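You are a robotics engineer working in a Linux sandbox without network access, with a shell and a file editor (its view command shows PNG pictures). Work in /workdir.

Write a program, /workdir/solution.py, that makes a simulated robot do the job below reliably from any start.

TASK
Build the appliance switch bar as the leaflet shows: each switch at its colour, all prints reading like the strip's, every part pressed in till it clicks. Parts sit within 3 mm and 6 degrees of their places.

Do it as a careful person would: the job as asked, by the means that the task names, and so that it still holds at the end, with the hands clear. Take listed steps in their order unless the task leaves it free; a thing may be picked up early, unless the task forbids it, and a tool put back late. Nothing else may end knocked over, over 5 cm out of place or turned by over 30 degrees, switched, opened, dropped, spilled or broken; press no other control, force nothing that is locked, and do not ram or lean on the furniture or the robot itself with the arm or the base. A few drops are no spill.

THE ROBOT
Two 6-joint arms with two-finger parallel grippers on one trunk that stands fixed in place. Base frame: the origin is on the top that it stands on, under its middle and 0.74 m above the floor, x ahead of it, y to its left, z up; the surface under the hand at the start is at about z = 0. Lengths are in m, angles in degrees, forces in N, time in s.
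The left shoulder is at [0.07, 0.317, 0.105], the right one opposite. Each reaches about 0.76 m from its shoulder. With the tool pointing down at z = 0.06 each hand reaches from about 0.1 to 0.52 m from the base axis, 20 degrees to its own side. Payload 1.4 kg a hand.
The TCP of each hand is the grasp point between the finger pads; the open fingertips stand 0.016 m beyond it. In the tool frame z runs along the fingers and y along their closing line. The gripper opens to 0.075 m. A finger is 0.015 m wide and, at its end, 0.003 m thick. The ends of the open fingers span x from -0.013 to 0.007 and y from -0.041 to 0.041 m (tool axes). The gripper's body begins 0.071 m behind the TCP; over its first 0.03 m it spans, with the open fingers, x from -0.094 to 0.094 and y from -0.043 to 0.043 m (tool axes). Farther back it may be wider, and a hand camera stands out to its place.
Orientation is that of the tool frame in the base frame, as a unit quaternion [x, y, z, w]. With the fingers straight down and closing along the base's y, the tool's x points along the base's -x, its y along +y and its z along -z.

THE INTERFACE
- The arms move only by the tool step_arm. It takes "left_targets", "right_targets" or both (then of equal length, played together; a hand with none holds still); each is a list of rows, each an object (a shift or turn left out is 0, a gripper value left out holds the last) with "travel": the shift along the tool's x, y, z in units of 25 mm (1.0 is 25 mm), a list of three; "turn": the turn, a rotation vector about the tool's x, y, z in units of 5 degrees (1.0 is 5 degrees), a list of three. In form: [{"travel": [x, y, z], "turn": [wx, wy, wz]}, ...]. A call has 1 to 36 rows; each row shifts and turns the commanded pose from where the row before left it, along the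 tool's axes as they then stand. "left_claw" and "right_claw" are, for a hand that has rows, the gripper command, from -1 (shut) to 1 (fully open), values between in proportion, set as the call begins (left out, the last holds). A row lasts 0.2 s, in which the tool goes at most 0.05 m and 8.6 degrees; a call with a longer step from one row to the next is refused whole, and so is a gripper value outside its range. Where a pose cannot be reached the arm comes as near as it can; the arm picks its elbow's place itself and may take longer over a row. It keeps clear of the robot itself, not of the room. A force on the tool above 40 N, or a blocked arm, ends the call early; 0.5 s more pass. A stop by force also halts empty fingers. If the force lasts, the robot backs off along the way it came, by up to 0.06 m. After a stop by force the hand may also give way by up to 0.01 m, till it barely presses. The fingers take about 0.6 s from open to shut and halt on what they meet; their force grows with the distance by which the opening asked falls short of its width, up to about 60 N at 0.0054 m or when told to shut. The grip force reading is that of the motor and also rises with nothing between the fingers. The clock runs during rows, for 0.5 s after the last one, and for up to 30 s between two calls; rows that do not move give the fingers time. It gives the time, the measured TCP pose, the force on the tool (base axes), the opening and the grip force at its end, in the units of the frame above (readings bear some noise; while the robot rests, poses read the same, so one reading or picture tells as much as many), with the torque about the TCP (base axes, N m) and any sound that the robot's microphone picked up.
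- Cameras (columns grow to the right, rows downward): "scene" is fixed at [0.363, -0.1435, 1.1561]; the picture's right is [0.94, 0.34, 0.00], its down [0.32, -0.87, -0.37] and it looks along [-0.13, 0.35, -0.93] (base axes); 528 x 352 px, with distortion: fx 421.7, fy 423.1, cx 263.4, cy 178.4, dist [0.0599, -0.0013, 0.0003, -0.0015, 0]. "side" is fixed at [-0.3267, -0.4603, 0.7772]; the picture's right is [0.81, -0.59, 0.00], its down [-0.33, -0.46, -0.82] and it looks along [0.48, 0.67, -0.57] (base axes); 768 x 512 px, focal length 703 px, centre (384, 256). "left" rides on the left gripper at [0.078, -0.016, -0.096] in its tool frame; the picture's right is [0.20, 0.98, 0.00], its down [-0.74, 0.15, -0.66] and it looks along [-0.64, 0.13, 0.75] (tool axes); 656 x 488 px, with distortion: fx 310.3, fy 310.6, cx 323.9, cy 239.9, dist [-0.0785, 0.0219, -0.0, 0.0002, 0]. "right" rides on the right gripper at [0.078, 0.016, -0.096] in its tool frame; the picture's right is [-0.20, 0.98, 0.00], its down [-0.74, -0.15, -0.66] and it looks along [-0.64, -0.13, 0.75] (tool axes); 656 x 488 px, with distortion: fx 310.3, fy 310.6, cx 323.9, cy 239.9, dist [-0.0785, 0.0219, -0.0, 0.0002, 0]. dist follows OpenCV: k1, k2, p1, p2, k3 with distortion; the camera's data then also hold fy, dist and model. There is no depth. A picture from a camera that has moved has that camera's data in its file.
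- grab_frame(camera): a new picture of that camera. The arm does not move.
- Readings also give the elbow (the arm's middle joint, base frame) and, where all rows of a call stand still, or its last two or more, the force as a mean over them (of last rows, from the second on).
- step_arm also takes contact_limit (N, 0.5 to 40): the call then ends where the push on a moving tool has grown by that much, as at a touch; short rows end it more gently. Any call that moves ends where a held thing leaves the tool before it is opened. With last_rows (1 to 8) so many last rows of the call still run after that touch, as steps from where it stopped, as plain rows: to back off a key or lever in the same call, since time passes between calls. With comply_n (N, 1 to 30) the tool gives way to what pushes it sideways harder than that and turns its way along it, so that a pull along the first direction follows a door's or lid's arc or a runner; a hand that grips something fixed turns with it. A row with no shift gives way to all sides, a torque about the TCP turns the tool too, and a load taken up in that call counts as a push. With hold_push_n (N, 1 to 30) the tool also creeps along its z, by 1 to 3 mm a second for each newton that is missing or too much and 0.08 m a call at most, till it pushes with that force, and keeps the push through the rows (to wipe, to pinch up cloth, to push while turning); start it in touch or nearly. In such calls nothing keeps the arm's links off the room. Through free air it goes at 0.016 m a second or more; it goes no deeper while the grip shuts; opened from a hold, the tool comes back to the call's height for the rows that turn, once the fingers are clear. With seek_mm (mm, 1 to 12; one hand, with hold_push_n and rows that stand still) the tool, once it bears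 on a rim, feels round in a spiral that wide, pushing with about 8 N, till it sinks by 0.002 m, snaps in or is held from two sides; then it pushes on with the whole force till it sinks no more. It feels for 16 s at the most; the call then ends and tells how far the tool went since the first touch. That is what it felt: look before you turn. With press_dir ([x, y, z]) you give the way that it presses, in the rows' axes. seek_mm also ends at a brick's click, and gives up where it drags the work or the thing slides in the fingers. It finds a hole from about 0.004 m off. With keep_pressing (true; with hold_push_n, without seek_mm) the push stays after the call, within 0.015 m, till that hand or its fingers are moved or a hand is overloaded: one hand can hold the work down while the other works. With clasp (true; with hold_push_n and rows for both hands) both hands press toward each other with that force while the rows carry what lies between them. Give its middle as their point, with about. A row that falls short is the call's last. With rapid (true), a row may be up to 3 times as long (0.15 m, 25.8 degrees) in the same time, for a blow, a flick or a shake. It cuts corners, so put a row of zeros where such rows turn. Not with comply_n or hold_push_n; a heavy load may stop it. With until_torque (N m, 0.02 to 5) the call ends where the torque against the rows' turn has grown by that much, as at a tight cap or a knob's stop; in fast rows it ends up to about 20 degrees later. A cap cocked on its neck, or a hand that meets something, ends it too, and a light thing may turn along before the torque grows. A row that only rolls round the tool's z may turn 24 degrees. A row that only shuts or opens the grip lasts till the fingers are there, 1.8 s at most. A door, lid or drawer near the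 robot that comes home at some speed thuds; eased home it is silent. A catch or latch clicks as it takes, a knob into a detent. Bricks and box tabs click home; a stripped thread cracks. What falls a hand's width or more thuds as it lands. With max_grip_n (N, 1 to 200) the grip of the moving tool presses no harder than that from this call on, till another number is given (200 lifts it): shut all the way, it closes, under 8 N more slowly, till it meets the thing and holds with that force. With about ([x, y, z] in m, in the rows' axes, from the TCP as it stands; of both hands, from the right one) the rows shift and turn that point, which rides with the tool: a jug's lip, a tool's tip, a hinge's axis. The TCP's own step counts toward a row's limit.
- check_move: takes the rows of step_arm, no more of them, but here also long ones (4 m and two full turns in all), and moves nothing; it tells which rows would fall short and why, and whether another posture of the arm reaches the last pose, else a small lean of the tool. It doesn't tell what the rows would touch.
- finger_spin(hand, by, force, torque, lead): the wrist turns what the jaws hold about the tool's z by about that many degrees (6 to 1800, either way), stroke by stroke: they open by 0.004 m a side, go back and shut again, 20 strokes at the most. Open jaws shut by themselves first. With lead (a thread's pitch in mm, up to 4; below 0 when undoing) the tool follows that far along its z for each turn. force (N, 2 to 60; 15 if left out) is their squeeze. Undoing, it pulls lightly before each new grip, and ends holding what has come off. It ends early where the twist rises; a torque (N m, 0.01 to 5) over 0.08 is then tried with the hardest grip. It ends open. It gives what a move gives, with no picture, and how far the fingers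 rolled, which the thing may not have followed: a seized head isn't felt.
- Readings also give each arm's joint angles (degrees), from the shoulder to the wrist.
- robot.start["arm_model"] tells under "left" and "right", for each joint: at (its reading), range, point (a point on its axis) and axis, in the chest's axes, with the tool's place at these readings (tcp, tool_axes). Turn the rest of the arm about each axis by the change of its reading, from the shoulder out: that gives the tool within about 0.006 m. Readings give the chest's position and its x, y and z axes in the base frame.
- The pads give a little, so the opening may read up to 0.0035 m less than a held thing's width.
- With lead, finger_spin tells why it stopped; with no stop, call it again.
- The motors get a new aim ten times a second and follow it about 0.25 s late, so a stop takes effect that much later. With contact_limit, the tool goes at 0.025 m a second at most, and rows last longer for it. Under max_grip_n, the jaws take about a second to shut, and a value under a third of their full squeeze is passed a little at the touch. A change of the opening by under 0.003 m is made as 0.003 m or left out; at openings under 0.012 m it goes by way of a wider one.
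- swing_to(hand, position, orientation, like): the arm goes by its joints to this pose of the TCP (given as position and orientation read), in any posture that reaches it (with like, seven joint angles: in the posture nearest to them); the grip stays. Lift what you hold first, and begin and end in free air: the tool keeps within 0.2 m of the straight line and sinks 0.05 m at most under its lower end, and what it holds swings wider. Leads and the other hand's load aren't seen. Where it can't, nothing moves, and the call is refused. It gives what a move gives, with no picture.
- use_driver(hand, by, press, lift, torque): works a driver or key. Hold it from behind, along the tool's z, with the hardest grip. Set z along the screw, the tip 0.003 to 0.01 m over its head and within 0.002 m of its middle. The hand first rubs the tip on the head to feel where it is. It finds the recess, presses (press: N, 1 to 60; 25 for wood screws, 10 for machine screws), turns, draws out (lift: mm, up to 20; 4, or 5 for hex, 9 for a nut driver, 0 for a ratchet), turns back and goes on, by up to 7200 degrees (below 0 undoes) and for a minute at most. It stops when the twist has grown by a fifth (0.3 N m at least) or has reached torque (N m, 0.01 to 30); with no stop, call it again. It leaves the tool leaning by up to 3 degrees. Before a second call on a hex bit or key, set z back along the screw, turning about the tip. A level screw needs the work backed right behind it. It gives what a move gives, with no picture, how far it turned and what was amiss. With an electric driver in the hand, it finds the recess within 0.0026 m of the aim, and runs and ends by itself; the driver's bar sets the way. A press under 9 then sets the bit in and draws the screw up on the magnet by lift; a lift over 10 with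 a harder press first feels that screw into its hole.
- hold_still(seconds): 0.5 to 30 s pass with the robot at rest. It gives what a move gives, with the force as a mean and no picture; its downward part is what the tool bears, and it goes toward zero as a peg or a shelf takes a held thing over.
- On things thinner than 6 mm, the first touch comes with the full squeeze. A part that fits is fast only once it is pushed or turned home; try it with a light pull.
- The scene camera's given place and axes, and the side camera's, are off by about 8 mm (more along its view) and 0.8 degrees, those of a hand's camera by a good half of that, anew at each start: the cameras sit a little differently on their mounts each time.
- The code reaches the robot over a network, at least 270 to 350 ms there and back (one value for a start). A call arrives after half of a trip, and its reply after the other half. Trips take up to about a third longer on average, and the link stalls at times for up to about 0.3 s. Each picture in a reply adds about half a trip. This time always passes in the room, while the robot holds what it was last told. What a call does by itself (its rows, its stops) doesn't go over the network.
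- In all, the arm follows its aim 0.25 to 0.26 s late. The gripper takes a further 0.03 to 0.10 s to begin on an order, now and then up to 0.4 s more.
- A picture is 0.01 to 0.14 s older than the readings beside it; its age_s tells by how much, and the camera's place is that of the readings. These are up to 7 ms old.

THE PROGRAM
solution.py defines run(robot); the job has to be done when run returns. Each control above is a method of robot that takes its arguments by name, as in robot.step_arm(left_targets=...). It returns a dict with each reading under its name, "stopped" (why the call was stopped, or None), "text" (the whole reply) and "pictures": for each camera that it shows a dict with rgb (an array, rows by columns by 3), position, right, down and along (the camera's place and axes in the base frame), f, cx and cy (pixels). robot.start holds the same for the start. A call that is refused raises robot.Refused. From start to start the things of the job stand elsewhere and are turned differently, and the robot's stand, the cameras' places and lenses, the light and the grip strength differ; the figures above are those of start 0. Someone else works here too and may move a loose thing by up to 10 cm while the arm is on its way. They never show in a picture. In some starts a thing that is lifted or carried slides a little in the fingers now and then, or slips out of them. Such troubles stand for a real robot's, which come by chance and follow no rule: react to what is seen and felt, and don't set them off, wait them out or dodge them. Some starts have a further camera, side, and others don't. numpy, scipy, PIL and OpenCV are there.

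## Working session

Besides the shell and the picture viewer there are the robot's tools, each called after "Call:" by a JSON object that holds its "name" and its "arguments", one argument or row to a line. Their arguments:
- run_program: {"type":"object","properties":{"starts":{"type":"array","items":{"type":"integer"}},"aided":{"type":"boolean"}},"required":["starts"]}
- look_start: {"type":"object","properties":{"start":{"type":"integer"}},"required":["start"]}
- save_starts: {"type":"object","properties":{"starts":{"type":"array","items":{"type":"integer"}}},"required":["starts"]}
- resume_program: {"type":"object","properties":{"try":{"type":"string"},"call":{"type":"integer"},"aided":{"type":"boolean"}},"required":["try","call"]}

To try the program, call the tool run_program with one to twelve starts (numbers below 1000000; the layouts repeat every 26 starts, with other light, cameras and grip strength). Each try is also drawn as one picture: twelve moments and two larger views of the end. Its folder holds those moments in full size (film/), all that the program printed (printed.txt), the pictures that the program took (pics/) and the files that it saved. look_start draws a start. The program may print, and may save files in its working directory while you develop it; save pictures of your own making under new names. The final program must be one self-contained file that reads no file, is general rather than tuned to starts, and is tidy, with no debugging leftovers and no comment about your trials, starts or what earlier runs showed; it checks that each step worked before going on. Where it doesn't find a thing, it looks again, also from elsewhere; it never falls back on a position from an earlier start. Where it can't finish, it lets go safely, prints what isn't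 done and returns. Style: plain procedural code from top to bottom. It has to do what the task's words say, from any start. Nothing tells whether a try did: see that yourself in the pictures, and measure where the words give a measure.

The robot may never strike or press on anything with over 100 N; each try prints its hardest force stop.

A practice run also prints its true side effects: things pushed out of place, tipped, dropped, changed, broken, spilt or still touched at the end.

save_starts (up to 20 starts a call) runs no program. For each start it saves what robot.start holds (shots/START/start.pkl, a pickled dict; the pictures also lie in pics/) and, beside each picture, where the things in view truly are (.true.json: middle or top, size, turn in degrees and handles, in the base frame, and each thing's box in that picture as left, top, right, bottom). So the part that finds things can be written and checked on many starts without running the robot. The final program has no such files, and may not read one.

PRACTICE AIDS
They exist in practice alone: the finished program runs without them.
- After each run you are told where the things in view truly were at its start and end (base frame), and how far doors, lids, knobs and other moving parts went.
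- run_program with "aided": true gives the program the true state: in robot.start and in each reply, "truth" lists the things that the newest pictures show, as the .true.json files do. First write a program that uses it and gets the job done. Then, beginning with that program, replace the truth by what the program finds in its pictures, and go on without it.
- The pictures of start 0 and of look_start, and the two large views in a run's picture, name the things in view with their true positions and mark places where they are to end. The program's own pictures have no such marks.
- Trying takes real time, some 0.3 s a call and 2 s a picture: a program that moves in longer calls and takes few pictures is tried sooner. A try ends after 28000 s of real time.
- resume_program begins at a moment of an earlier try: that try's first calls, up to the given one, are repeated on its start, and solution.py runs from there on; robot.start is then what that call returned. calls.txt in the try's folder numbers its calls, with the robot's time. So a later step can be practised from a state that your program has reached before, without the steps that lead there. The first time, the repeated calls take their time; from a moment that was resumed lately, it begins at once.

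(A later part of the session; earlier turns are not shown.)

```bash
cd /workdir; cat src/1_geometry.py src/2_arm.py
```

```text
"""Builds the appliance switch bar: grommets, grid frame, switches, fuses, face plate.

Lengths are in mm, angles in degrees, and a pose is a 4 x 4 matrix. Everything is planned in
the frame of the bar, which is found in the pictures: the origin lies on the bench under the
box's middle, x runs along the bar the way the strip reads, y is the strip's "up", z is up.
Parts are found by fitting their edges to the hand cameras' pictures. Each sight of the bar
also improves a model of how far the arm truly is from its readings.
"""
import re
from types import SimpleNamespace as Record

import cv2
import numpy as np
from numpy.linalg import inv, norm
from scipy.spatial.transform import Rotation

job = Record(robot=None, reading=None, hands={}, parts=[], clicks=0, strip=[[] for _ in range(8)],
             random=np.random.default_rng(0))


class Trouble(Exception):
    """A step did not work out; the caller looks again and makes a new plan."""


# ---------------------------------------------------------------- poses and solids

def turn(axis, degrees):
    angle = np.radians(np.asarray(degrees, float))
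    k = "xyz".index(axis)
    i, j = (k + 1) % 3, (k + 2) % 3
    pose = np.zeros(angle.shape + (4, 4))
    pose[..., k, k] = pose[..., 3, 3] = 1
    pose[..., i, i] = pose[..., j, j] = np.cos(angle)
    pose[..., j, i], pose[..., i, j] = np.sin(angle), -np.sin(angle)
    return pose


def shift(x, y, z):
    offset = np.stack(np.broadcast_arrays(x, y, z), -1)
    pose = np.tile(np.eye(4), offset.shape[:-1] + (1, 1))
    pose[..., :3, 3] = offset
    return pose


def twist(six):
    """The pose for a shift and a rotation vector."""
    six = np.asarray(six, float)
    pose = shift(six[..., 0], six[..., 1], six[..., 2])
    pose[..., :3, :3] = Rotation.from_rotvec(np.radians(six[..., 3:])).as_matrix()
    return pose


def untwist(pose):
    rotation = np.degrees(Rotation.from_matrix(pose[..., :3, :3]).as_rotvec())
    return np.concatenate([pose[..., :3, 3], rotation], -1)


def carry(pose, points):
    return np.asarray(points, float) @ np.swapaxes(pose[..., :3, :3], -1, -2) + (
        pose[:3, 3] if pose.ndim == 2 else pose[..., None, :3, 3])


def raised(pose, height):
    return shift(0, 0, height) @ pose


def lattice(*axes):
    return np.stack(np.meshgrid(*axes, indexing="ij"), -1).reshape(-1, len(axes)).astype(float)


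def rectangle(x0, x1, y0, y1, z):
    return np.array([(x0, y0, z), (x1, y0, z), (x1, y1, z), (x0, y1, z)], float)


def circle(x, y, z, radius, sides=16):
    angle = np.arange(sides) * 2 * np.pi / sides
    radius = radius / np.cos(np.pi / sides)
    return np.c_[x + radius * np.cos(angle), y + radius * np.sin(angle), np.full(sides, z)]


def taper(low, high):
    """A solid is its eight corners; this one spans two level rectangles."""
    return np.r_[rectangle(*low), rectangle(*high)]


def block(x0, x1, y0, y1, z0, z1):
    return taper((x0, x1, y0, y1, z0), (x0, x1, y0, y1, z1))


def drum(radius, z0, z1, slabs=6):
    a, b = radius * np.cos(np.pi / 2 / slabs), radius * np.sin(np.pi / 2 / slabs)
    return list(carry(turn("z", np.arange(slabs) * 180 / slabs), block(-a, a, -b, b, z0, z1)))


def outline(corners):
    return list(zip(corners, np.roll(corners, -1, 0)))


def wires(solid):
    return outline(solid[:4]) + outline(solid[4:]) + list(zip(solid[:4], solid[4:]))


def spread_along(edges, spacing):
    """Points along edges, and the edges' directions at them."""
    points, directions = [], []
    for a, b in np.array(edges, float):
        count = max(1, round(norm(b - a) / spacing))
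        points += [a + (b - a) * (k + 0.5) / count for k in range(count)]
        directions += [(b - a) / norm(b - a)] * count
    return np.array(points), np.array(directions)


def sides(solids):
    return np.asarray(solids)[:, [(0, 1, 2, 3), (4, 5, 6, 7), (0, 1, 5, 4), (1, 2, 6, 5), (2, 3, 7, 6), (3, 0, 4, 7)]]


def faces(solids):
    """The solids' bounding planes, as 6 x solids x 4; inside is below zero."""
    quads = sides(solids)
    normals = np.cross(quads[:, :, 2] - quads[:, :, 0], quads[:, :, 3] - quads[:, :, 1])
    middles = quads.mean(2)
    outward = np.sign((normals * (middles - middles.mean(1, keepdims=True))).sum(2, keepdims=True))
    normals *= outward / norm(normals, axis=2, keepdims=True)
    return np.concatenate([normals, -(normals * middles).sum(2, keepdims=True)], 2).swapaxes(0, 1)


def heights(planes, points):
    return (planes[..., :3] @ np.transpose(points) + planes[..., 3:]).astype(np.float32)


def distance(planes, points):
    return heights(planes, points).max(0).min(0)


def hidden(planes, points, eye, grown=-0.15):
    """Which points the solids, grown by so much, hide from the eye."""
    here, there = heights(planes, points) - grown, heights(planes, [eye]) - grown
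    with np.errstate(divide="ignore", invalid="ignore"):
        crossing = here / (here - there)
    return (np.where(here > 0, crossing, 0).max(0) < np.where(there > 0, crossing, 1).min(0)).any(0)


# ---------------------------------------------------------------- the parts and the bench

def make_shape(solids, edges, spacing, hull=None):
    points, directions = spread_along(edges, spacing)
    hull = solids if hull is None else hull
    skin = np.r_[np.concatenate(hull), spread_along(sum(map(wires, hull), []), 6 * spacing)[0]]
    return Record(solids=np.array(solids), planes=faces(solids), points=points, directions=directions,
                  hull=np.array(hull), skin=skin)


SLOTS = (np.arange(8) - 3.5) * 26
BOX_TOP, FLOOR = 47.9, 21.8
GRID_THICK, PLATE_THICK = 8.5, 9.0
FLANGE, BODY = 10.3, 22.2
CAP, STEM = 9.0, 6.0


def bar_shape():
    board, box = block(-159.9, 159.9, -54.9, 54.9, 0, 18), block(-127.9, 127.9, -25.8, 25.8, 18, BOX_TOP)
    solids = [board, block(-109, 109, -23.2, 23.2, 18, 21.8),
              block(-127.9, 127.9, -25.8, -23.2, 18, BOX_TOP), block(-127.9, 127.9, 23.2, 25.8, 18, BOX_TOP),
              block(-127.9, -109, -25.8, 25.8, 18, BOX_TOP), block(109, 127.9, -25.8, 25.8, 18, BOX_TOP)]
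    edges = wires(board) + wires(box) + outline(rectangle(-109, 109, -23.2, 23.2, BOX_TOP))
    edges += outline(rectangle(-110.2, 110.2, -52.1, -31.8, 18))
    for x in SLOTS[::2]:
        edges += outline(rectangle(x - 11.1, x + 11.1, -40, -33.3, 18))
    for x in (-60, 60):
        edges += outline(circle(x, 0, 21.8, 10))
    return make_shape(solids, edges, 4)


def frame_shape(length, width, thick, windows, holes=()):
    """A flat frame, its origin in the middle of its underside."""
    whole = block(-length, length, -width, width, 0, thick)
    side = windows[0][3]
    ribs = np.r_[-length, np.ravel([window[:2] for window in windows]), length].reshape(-1, 2)
    solids = [block(-length, length, -width, -side, 0, thick), block(-length, length, side, width, 0, thick)]
    solids += [block(a, b, -width, width, 0, thick) for a, b in ribs]
    edges = wires(whole) + sum((outline(rectangle(*window, thick)) for window in windows), [])
    edges += sum((outline(circle(x, y, thick, 2.7, 8)) for x, y in holes), [])
    return make_shape(solids, edges, 3.5, [whole] if holes else None)


def module_shape(face):
    """Its origin lies under the flange, z points out of the face and y is the print's "up"."""
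    flange, body = block(-12.4, 12.4, -19, 19, 0, FLANGE), block(-10.2, 10.2, -16.45, 16.45, -BODY, 0)
    rocker = block(-9.65, 9.65, -14.4, 14.4, FLANGE, FLANGE + 3)
    edges = wires(flange) + wires(body)[:4] + wires(body)[8:]
    if face == "rocker":
        return make_shape([flange, body, rocker], edges + wires(rocker)[4:], 2)
    if face == "label":
        edges += outline(rectangle(-8.7, 8.7, -14.6, 14.6, FLANGE + 0.25))
    return make_shape([flange, body], edges, 2, [flange, body, rocker])


def grommet_shape():
    """Its origin lies under the cap."""
    rims = ((CAP, 11.3), (CAP - 1.5, 12.8), (0, 12.8), (-STEM, 7.9))
    edges = sum((outline(circle(0, 0, z, radius, 32)) for z, radius in rims), [])
    solids = drum(12.8, 0, CAP - 1.5) + drum(11.3, 0, CAP) + drum(7.9, -STEM, 0)
    return make_shape(solids, edges, 2.5, drum(13, 0, CAP, 4) + drum(9.5, -STEM, 0, 2))


BAR = bar_shape()
COLOURS = ("red", "yellow", "green", "blue")
SHAPES = dict.fromkeys(COLOURS, module_shape("rocker"))
SHAPES.update(
    fuse=module_shape("label"), module=module_shape(None), grommet=grommet_shape(),
    grid=frame_shape(129, 27, GRID_THICK, [(x - 10.9, x + 10.9, -17, 17) for x in SLOTS], [(-117, 0), (117, -12), (117, 12)]),
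    plate=frame_shape(134, 29, PLATE_THICK, [(-104.5, 104.5, -19.6, 19.6)]))
FRAMES = ("grid", "plate")
MODULES = (*COLOURS, "fuse", "module")

# The ways a part can rest on the bench.
UPRIGHT = shift(0, 0, BODY)
ON_SIDE = shift(0, 0, 12.35) @ turn("y", -84.4)
MODULE_RESTS = [ON_SIDE, UPRIGHT, shift(0, 0, 18.9) @ turn("x", 83.5), shift(0, 0, FLANGE + 1.2) @ turn("y", 180)]
GROMMET_RESTS = [shift(0, 0, STEM)]

# What stands round the bar: the rack, three leaflet stands and the neighbouring job's place.
RACK = [block(-275, 275, 125, 145, 0, 6)] + [block(x - 9, x + 9, 99, 171, 0, 12) for x in (-260, -50, 50, 260)]
RACK_PLACES = {"grid": shift(-155, 135, 12), "plate": shift(155, 135, 12)}
FURNITURE = [
    taper((-480, -48, 192, 385, 0), (-480, -48, 345, 360, 275)),
    taper((396, 830, 192, 385, 0), (396, 830, 345, 360, 275)),
    taper((-44, 387, 372, 390, 0), (-44, 387, 228, 245, 276)), block(-44, 387, 193, 390, 0, 6),
    *[taper((x - 8, x + 8, 198, 380, 0), (x - 8, x + 8, 258, 270, 215)) for x in (47, 298)],
    block(417, 463, -53, -7, 0, 36), block(465, 620, -70, 75, 0, 24), block(450, 600, 90, 170, 0, 74),
    block(690, 900, -170, 200, 0, 280)]
BENCH = (-490, 470, -330, 200)


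def is_over_bench(points, border=0):
    return ((points[..., :2] > np.add(BENCH[::2], border)) & (points[..., :2] < np.add(BENCH[1::2], -border))).all(-1)


# ---------------------------------------------------------------- the arms

LIMITS = np.array([(-140, 140), (-86, 116), (4, 173), (-86.5, 86.5), (-86, 86), (-116, 116)])
FRICTION = np.array([0.3, 0.6, 0.5, 0.32, 0.4, 0.32])  # how far each joint trails its command
EFFORT = np.array([1.2, 1.2, 1, 0.8, 0.7, 0.6])
FOLDED = np.array([0, -15, 100, 80, 0, 0.0])
DOWN = turn("y", 180)
# How large an arm's errors may be: joint offsets, sag, stand, tool and link lengths.
ERROR_SIZES = np.r_[1, 1, 1, 3, 1.5, 2.5, 0.5, 0.7, 1.2, 0.3, 0.7, 0.3, 20, 20, 6, 0.6, 0.6, 1.5,
                    1, 1, 1, 0.2, 0.2, 0.2, 1.5, 1.5, 1.5]


def chain(q, longer=(0, 0, 0)):
    """Upper arm, forearm, wrist and tool in the frame of the arm's foot."""
    upper = turn("z", q[..., 0]) @ shift(20, 0, 0) @ turn("y", q[..., 1])
    fore = upper @ shift(0, 0, 264 + longer[0]) @ turn("y", q[..., 2])
    wrist = fore @ shift(-60, 0, 245 + longer[1]) @ turn("y", q[..., 3])
    tool = wrist @ shift(0, 0, 74 + longer[2]) @ turn("x", q[..., 4]) @ turn("z", q[..., 5]) @ shift(44, 0, 166.2)
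    return upper, fore, wrist, tool


def unchain(tool):
    """The joint angles for a pose in the frame of the arm's foot; past reach, the elbow leaves its range."""
    x, y, z = np.moveaxis((tool @ [-44, 0, -166.2, 1])[..., :3], -1, 0)
    swing = np.degrees(np.arctan2(y, x))
    axes = turn("z", -swing) @ tool
    pitch = np.arctan2(axes[..., 0, 2], axes[..., 2, 2]) % (2 * np.pi)
    yaw, roll = -np.arcsin(np.clip(axes[..., 1, 2], -1, 1)), np.arctan2(axes[..., 1, 0], axes[..., 1, 1])
    out, up, fore = np.hypot(x, y) - 20 - 74 * np.sin(pitch), z - 74 * np.cos(pitch), np.hypot(60, 245)
    cosine = (out ** 2 + up ** 2 - 264 ** 2 - fore ** 2) / (2 * 264 * fore)
    bend = np.arccos(np.clip(cosine, -1, 1))
    shoulder = np.arctan2(out, up) - np.arctan2(fore * np.sin(bend), 264 + fore * np.cos(bend))
    elbow = np.where(cosine < 0.985, bend + np.arctan2(60, 245), 0)
    return np.stack([swing, *np.degrees([shoulder, elbow, pitch - shoulder - elbow, yaw, roll])], -1)


def links(hand, q, errors=None):
    """Where the links truly are, in the bar's frame, when the joints read q."""
    errors = hand.errors if errors is None else errors
    angles = np.radians(np.moveaxis(q, -1, 0))
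    upper, fore, pitch = np.cumsum(angles[1:4], 0)
    on_wrist = np.sin(pitch) / 2
    on_elbow = on_wrist + 0.84 * np.sin(fore - 0.24)
    loads = np.stack([on_elbow + 0.88 * np.sin(upper), on_elbow, on_wrist, np.cos(angles[5]),
                      np.sin(angles[4]), np.sin(angles[5])], -1)
    sag = (loads * errors[6:12]) @ np.eye(6)[[1, 2, 3, 3, 4, 4]]
    *arm, tool = (hand.stand @ twist(errors[12:18]) @ link for link in chain(q + errors[:6] + sag, errors[24:]))
    return *arm, tool @ twist(errors[18:24])


def tool_at(hand, q):
    return links(hand, q)[3]


def joints_for(hand, tool):
    """The joint readings that truly bring the tool to this pose."""
    to_foot = inv(hand.stand @ twist(hand.errors[12:18]))
    ideal = unchain(to_foot @ tool)
    q = ideal - hand.errors[:6]
    for _ in range(2):
        q = q + np.clip(ideal - unchain(to_foot @ tool_at(hand, q)), -3, 3)
    return np.where(ideal[..., 2:3] > 0, q, 999)


def slack(q):
    """Degrees left to the nearest joint limit."""
    return np.minimum(q - LIMITS[:, 0], LIMITS[:, 1] - q).min(-1)


def sensitivity(hand, q):
    """How the tool's pose, in its own axes, changes with each of the arm's errors."""
    nudged = [links(hand, q, hand.errors + step)[3] for step in np.eye(len(ERROR_SIZES)) * 0.01]
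    return untwist(inv(tool_at(hand, q)) @ np.array(nudged)).T / 0.01


def learn(hand, q, tool, noise):
    """Kalman update of the arm's errors from a sighting of the tool's true pose."""
    before = hand.errors
    for _ in range(2):
        slope = sensitivity(hand, q)
        gain = hand.doubt @ slope.T @ inv(slope @ hand.doubt @ slope.T + noise)
        hand.errors = before + gain @ (untwist(inv(tool_at(hand, q)) @ tool) + slope @ (hand.errors - before))
    hand.doubt = hand.doubt - gain @ slope @ hand.doubt


def set_up_hand(name):
    side = 1 if name == "left" else -1
    foot = np.add(job.reading["arm_model"][name]["point"][0], job.reading["chest position"]) * 1000
    foot = shift(foot[0], foot[1], job.reading["chest position"][2] * 1000)
    mount = shift(78, -16 * side, -96.8)
    mount[:3, :3] = Rotation.from_matrix(np.transpose(
        [(0.2025 * side, 0.9793, 0), (-0.7387, 0.153 * side, -0.6565), (-0.643, 0.133 * side, 0.7543)])).as_matrix()
    job.hands[name] = Record(name=name, side=side, foot=foot, stand=foot, mount=mount, errors=0 * ERROR_SIZES,
                             doubt=np.diag(ERROR_SIZES ** 2), calibrated=False, anchored=False, held=None, grip=None,
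                             aside=np.r_[75 if name == "left" else 0, FOLDED[1:]],
                             barred=np.full((1, 6), 999.0), trail=np.zeros((0, 6)))


def take_reading(reading):
    job.reading = reading
    heard = str(reading.get("heard"))
    job.clicks += heard.count("snap") + heard.count("click") - heard.count("pop")
    for hand in job.hands.values():
        hand.read = shift(*np.multiply(reading[hand.name + "_position"], 1000))
        hand.read[:3, :3] = Rotation.from_quat(reading[hand.name + "_orientation"]).as_matrix()
        hand.q = unchain(inv(hand.foot) @ hand.read)
        hand.width = reading[hand.name + "_gripper_width"] * 1000
    return reading


# ---------------------------------------------------------------- keeping clear

# A finger's sections: z, back, front and thickness.
FINGER = np.array([(16, -5, 7.6, 2.8), (-12, -28.5, 7.8, 7.5), (-46, -58, 8, 22), (-62, -75, 9, 25)])


def gripper_solids(width):
    pieces = [taper((b0, f0, 0, t0, z0), (b1, f1, 0, t1, z1))
              for (z0, b0, f0, t0), (z1, b1, f1, t1) in zip(FINGER, FINGER[1:])]
    finger = np.array(pieces) + (0, width / 2, 0)
    return np.r_[finger, finger * (1, -1, 1), [block(-94, 12, -62, 62, -100, -61)]]


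def gripper_balls(hand, width):
    """Balls (x, y, z, radius) in the tool's frame that cover fingers, body and camera."""
    balls = []
    for z in (16, 12, 7, 2, -3, -7, -12, -22, -34, -46, -60):
        back, front, thick = (np.interp(-z, -FINGER[:, 0], FINGER[:, k]) for k in (1, 2, 3))
        section = [(front, 0), (front, thick), (back, 0), (back, thick * 0.6), ((back + front) / 2, thick * 0.8)][:4 + (z < -5)]
        balls += [(x, side * (width / 2 + y), z, (16 - z) / 30) for x, y in section for side in (-1, 1)]
    balls += [(x, y, -84, 17) for x in (-79, -42, -2) for y in (-35, 0, 35)]
    balls += [(-44, 0, z, 42) for z in (-120, -150, -180)]
    balls += [(*hand.mount[:3, 3] + (4, 0, -5), 23), (45, -10 * hand.side, -108, 14), (15, -5 * hand.side, -112, 14)]
    return np.array(balls)


def arm_solids(hand, q):
    """Foot, upper arm, forearm and wrist."""
    upper, fore, wrist, _ = links(hand, q)
    foot = hand.stand @ twist(hand.errors[12:18])
    return [carry(foot, block(-38, 38, -102, 102, -105, -100)), *carry(foot, np.array(drum(46, -105, -45, 3))),
            carry(foot @ turn("z", q[0]), block(-40, 58, -42, 42, -45, 40)), carry(upper, block(-34, 34, -36, 36, 0, 305)),
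            carry(fore, block(-95, 35, -40, 40, -35, 280)), carry(wrist, block(-105, 40, -45, 45, -40, 180))]


def surroundings(hand, but=None):
    """All solids that the hand could meet while the other arm is aside, except one part and its own arm."""
    other = job.hands["right" if hand.name == "left" else "left"]
    mast = carry(hand.stand @ inv(hand.foot), block(-48, 48, -48, 48, 0, 800))
    solids = [*BAR.solids, *RACK, *FURNITURE, mast, *arm_solids(other, other.aside),
              carry(tool_at(other, other.aside), block(-100, 105, -70, 70, -130, 25))]
    for part in job.parts:
        if part is not but and part is not hand.held:
            solids += list(carry(part.pose, SHAPES[part.kind].hull))
    return solids


def clearance(hand, q, planes, width, load=None):
    """For each posture, the least gap from the hand (with the load's points) and arm to everything else."""
    upper, fore, wrist, tool = links(hand, q)
    balls = gripper_balls(hand, width)
    if load is not None:
        balls = np.r_[balls, np.c_[load, np.zeros(len(load))]]
    hand_points = carry(tool, balls[:, :3])
    arm_points = [carry(wrist, [(0, 0, 0), (-50, 0, 35), (-68, 0, 74)]), carry(fore, [(-60, 0, z) for z in (40, 110, 180)]),
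                  carry(upper, [(0, 0, 264)])]
    points = np.concatenate([hand_points, *arm_points], 1)
    radii = np.r_[balls[:, 3], 45, 42, 46, 45, 42, 42, 55]
    gaps = np.minimum(distance(planes, points.reshape(-1, 3)).reshape(len(q), -1), points[..., 2]) - radii
    foot = hand.stand @ twist(hand.errors[12:18])
    on_foot, on_arm = carry(inv(foot), hand_points), carry(inv(upper), hand_points)
    to_foot = np.maximum(norm(on_foot[..., :2], axis=2) - 46, on_foot[..., 2] + 20)
    on_arm[..., 2] -= np.clip(on_arm[..., 2], 0, 264)
    to_arm = np.maximum(norm(on_arm[..., ::2], axis=2) - 35, np.abs(on_arm[..., 1]) - 42)
    to_barred = 3 * (norm((q[:, None] - hand.barred) * (1, 1, 1, 1, 0.7, 0.3), axis=2) - 7)
    return np.c_[gaps, np.minimum(to_foot, to_arm) - balls[:, 3], to_barred].min(1)


def load_points(hand):
    return None if hand.held is None else carry(hand.grip, SHAPES[hand.held.kind].skin)


# ---------------------------------------------------------------- moving

def hover_over(tool):
    """Back from a pose, half way between straight up and straight back."""
    away = (0, 0, 1) - tool[..., :3, 2]
    return shift(*np.moveaxis(45 * away / norm(away, axis=-1, keepdims=True), -1, 0)) @ tool


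def claw_for(width):
    return float(np.clip(width / 37.5 - 1, -1, 1))


def anchor(hand):
    """Makes the commanded pose known, which it is not at the start or after a stop."""
    if not hand.anchored:
        hand.aim, hand.lean = np.clip(hand.q, LIMITS[:, 0], LIMITS[:, 1]), np.zeros(6)
        hand.command = hand.foot @ chain(hand.aim)[3]
        try:
            take_reading(job.robot.swing_to(hand=hand.name, position=(hand.command[:3, 3] / 1000).tolist(),
                                            orientation=Rotation.from_matrix(hand.command[:3, :3]).as_quat().tolist(),
                                            like=list(job.reading[hand.name + "_joint angles"])))
            hand.anchored = True
        except job.robot.Refused:
            hand.anchored = False


def targets(hand, commands):
    """The rows that lead from the first of some commanded poses through the others."""
    rows = untwist(inv(commands[:-1]) @ np.array(commands[1:]))
    return {hand.name + "_targets": [{"travel": (row[:3] / 25).tolist(), "turn": (row[3:] / 5).tolist()} for row in rows]}


def step(hand, commands, claw=None, **options):
    if claw is not None:
        options[hand.name + "_claw"] = claw
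    try:
        reading = take_reading(job.robot.step_arm(**targets(hand, commands), **options))
    except job.robot.Refused as refusal:
        hand.anchored = False
        raise Trouble("a move was refused: %s" % refusal)
    if reading["stopped"] or "out of reach" in reading["text"]:
        hand.anchored = False
    return reading


def first_refused(hand, postures):
    """The first posture on the way through these that the robot would not take, or None."""
    corners = np.r_[[hand.aim], postures]
    along = np.r_[0, np.cumsum(norm(np.diff(corners, axis=0), axis=1) + 0.01)]
    marks = np.sort(np.r_[along[1:], np.linspace(0, along[-1], 37 - len(postures))[1:-1]])
    q = np.transpose([np.interp(marks, along, joint) for joint in corners.T])
    try:
        text = job.robot.check_move(**targets(hand, [hand.command, *hand.foot @ chain(q)[3]]))["text"]
    except job.robot.Refused:
        return None
    refused = re.search(r"fall short: row (\d+)", text)
    return q[int(refused[1]) - 1] if refused else None


def follow(hand, postures, pace=1.0, claw=None):
    """Moves the joints through the postures, leading each by its friction and easing in and out."""
    anchor(hand)
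    commands = [hand.command]
    for q in postures:
        start = hand.aim + hand.lean * FRICTION
        hand.lean = np.where(np.abs(q - hand.aim) > 0.04, np.sign(q - hand.aim), hand.lean)
        hand.aim = q
        path = hand.foot @ chain(np.linspace(start, q + hand.lean * FRICTION, 9))[3]
        pieces = untwist(inv(path[:-1]) @ path[1:])
        length = 8 * max(norm(pieces[:, :3], axis=1).max() / (46 * pace), norm(pieces[:, 3:], axis=1).max() / 8)
        share = np.r_[0.5, np.ones(int(np.ceil(length)) - 1), 0.35, 0.15] if length > 0.5 else np.ones(1)
        share = (np.cumsum(share) / share.sum())[:, None]
        commands += list(hand.foot @ chain(start + share * (q + hand.lean * FRICTION - start))[3])
    hand.command = commands[-1]
    for first in range(0, len(commands) - 1, 36):
        reading = step(hand, commands[first:first + 37], claw)
        if reading["stopped"]:
            raise Trouble("the arm was stopped: %s" % reading["stopped"])
        if "out of reach" in reading["text"] and np.abs(hand.q - hand.aim).max() > 4:
            raise Trouble("the arm fell short")


def glide(hand, tool, pace=0.5, claw=None):
    """A short straight move of the tool."""
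    anchor(hand)
    start = tool_at(hand, hand.aim)
    way = untwist(inv(start) @ tool)
    pieces = int(norm(way[:3]) // 35) + 1
    postures = joints_for(hand, start @ twist(np.outer(np.arange(1, pieces + 1) / pieces, way)))
    if slack(postures).min() < -4:
        raise Trouble("a pose is out of reach")
    follow(hand, np.clip(postures, LIMITS[:, 0] - 0.8, LIMITS[:, 1] + 0.8), pace, claw)


def nudge(hand, point, offset, roll=0):
    """Shifts a point of the tool by a small offset, using the joints that follow small steps best."""
    joints = [1, 3, 4]
    q = hand.aim + np.eye(6)[5] * (roll if abs(roll) > 0.08 else 0)
    tools = tool_at(hand, q + np.r_[np.zeros((1, 6)), np.eye(6)[joints] * 0.01])
    offset = offset - carry(tools[0], point) + carry(tool_at(hand, hand.aim), point)
    slope = (carry(tools[1:], [point])[:, 0] - carry(tools[0], point)).T / 0.01
    change = np.linalg.solve(slope.T @ slope + 0.05 * np.eye(3), slope.T @ offset)
    change[np.abs(change) * norm(slope, axis=0) < (0.5, 0.15, 0.15)] = 0
    q[joints] += np.clip(change, -2, 2)
    follow(hand, [np.clip(q, LIMITS[:, 0] - 0.8, LIMITS[:, 1] + 0.8)])


def settle(hand, tool, within):
    """Trims the tool's position by the readings."""
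    for _ in range(3):
        offset = tool[:3, 3] - tool_at(hand, hand.q)[:3, 3]
        if norm(offset) < within or norm(offset) > 7:
            break
        nudge(hand, (0, 0, 0), offset)
    return norm(tool[:3, 3] - tool_at(hand, hand.q)[:3, 3])


def clear_route(hand, goal, width, margin, extra):
    """The shortest way to a posture over up to two stops that keeps the margin, except near its ends."""
    planes, load = faces(surroundings(hand)), load_points(hand)
    ends = np.array([hand.aim, goal])
    tools = tool_at(hand, ends)
    room = clearance(hand, ends, planes, width, load)
    lifted = joints_for(hand, np.concatenate([raised(tools, height) for height in (25, 55, 90)]))
    folded = np.where([1, 0, 0, 0, 0, 1], ends, FOLDED)
    stops = np.r_[lifted, hand.trail[-4:], folded, (ends + folded) / 2, [(ends.mean(0) + folded.mean(0) * share) / (1 + share) for share in (0.3, 1)]]
    stops = np.r_[stops, stops[job.random.integers(6, len(stops), extra)] + job.random.normal(0, 10 + extra / 8, (extra, 6))]
    stops = np.r_[ends, stops[slack(stops) > 0]]
    checked = {}

    def clear(a, b):
        if (a, b) not in checked:
            q = np.linspace(stops[a], stops[b], int(norm((stops[a] - stops[b]) * EFFORT) / 2.5) + 3)
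            away = norm(tool_at(hand, q)[:, None, :3, 3] - tools[:, :3, 3], axis=2)
            needed = np.minimum((room - 1.5 + away / 5).min(1), margin)
            checked[a, b] = (clearance(hand, q, planes, width, load) >= needed).all()
        return checked[a, b]

    between = range(2, len(stops))
    lengths = norm((stops[:, None] - stops) * EFFORT, axis=2) + 10
    routes = [(0, 1)] + [(0, a, 1) for a in between] + [(0, a, b, 1) for a in between for b in between if a != b]
    for route in sorted(routes, key=lambda route: lengths[route[:-1], route[1:]].sum()):
        legs = list(zip(route, route[1:]))
        if all(clear(a, b) for a, b in [legs[0], legs[-1]] + legs):
            return stops[list(route[1:])]
    return None


def travel(hand, goal, width=None, then=()):
    """Goes to a posture by a clear way, if the robot would go on from there to some others, and sets the fingers."""
    anchor(hand)
    tries = [(16, 24), (16, 90), (8, 90), (4, 150)]
    for _ in range(8):
        route = clear_route(hand, goal, max(width or 0, hand.width), *tries[0])
        if route is None:
            tries = tries[1:] or tries
            continue
        refused = first_refused(hand, [*route, *then])
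        if refused is None:
            hand.trail = np.r_[hand.trail, route]
            follow(hand, route, claw=None if width is None else claw_for(width))
            if np.abs(hand.q - goal).max() > 6:
                hand.anchored = False
                raise Trouble("the arm did not arrive")
            return
        dbg('  REFUSED', refused.round(), 'goal', goal.round())
        hand.barred = np.r_[hand.barred, [refused]]
        if min(norm(refused - end) for end in (goal, *then)) < 12:
            break
    hand.barred = np.r_[hand.barred, [goal]] if len(tries) > 1 else hand.barred
    raise Trouble("no clear way for the arm")


def approach(hand, tool, width=None):
    """Goes to the hover pose that belongs to a pose of the tool."""
    above, there = joints_for(hand, np.array([hover_over(tool), tool]))
    travel(hand, above, width, [np.clip(there, LIMITS[:, 0], LIMITS[:, 1])])
```

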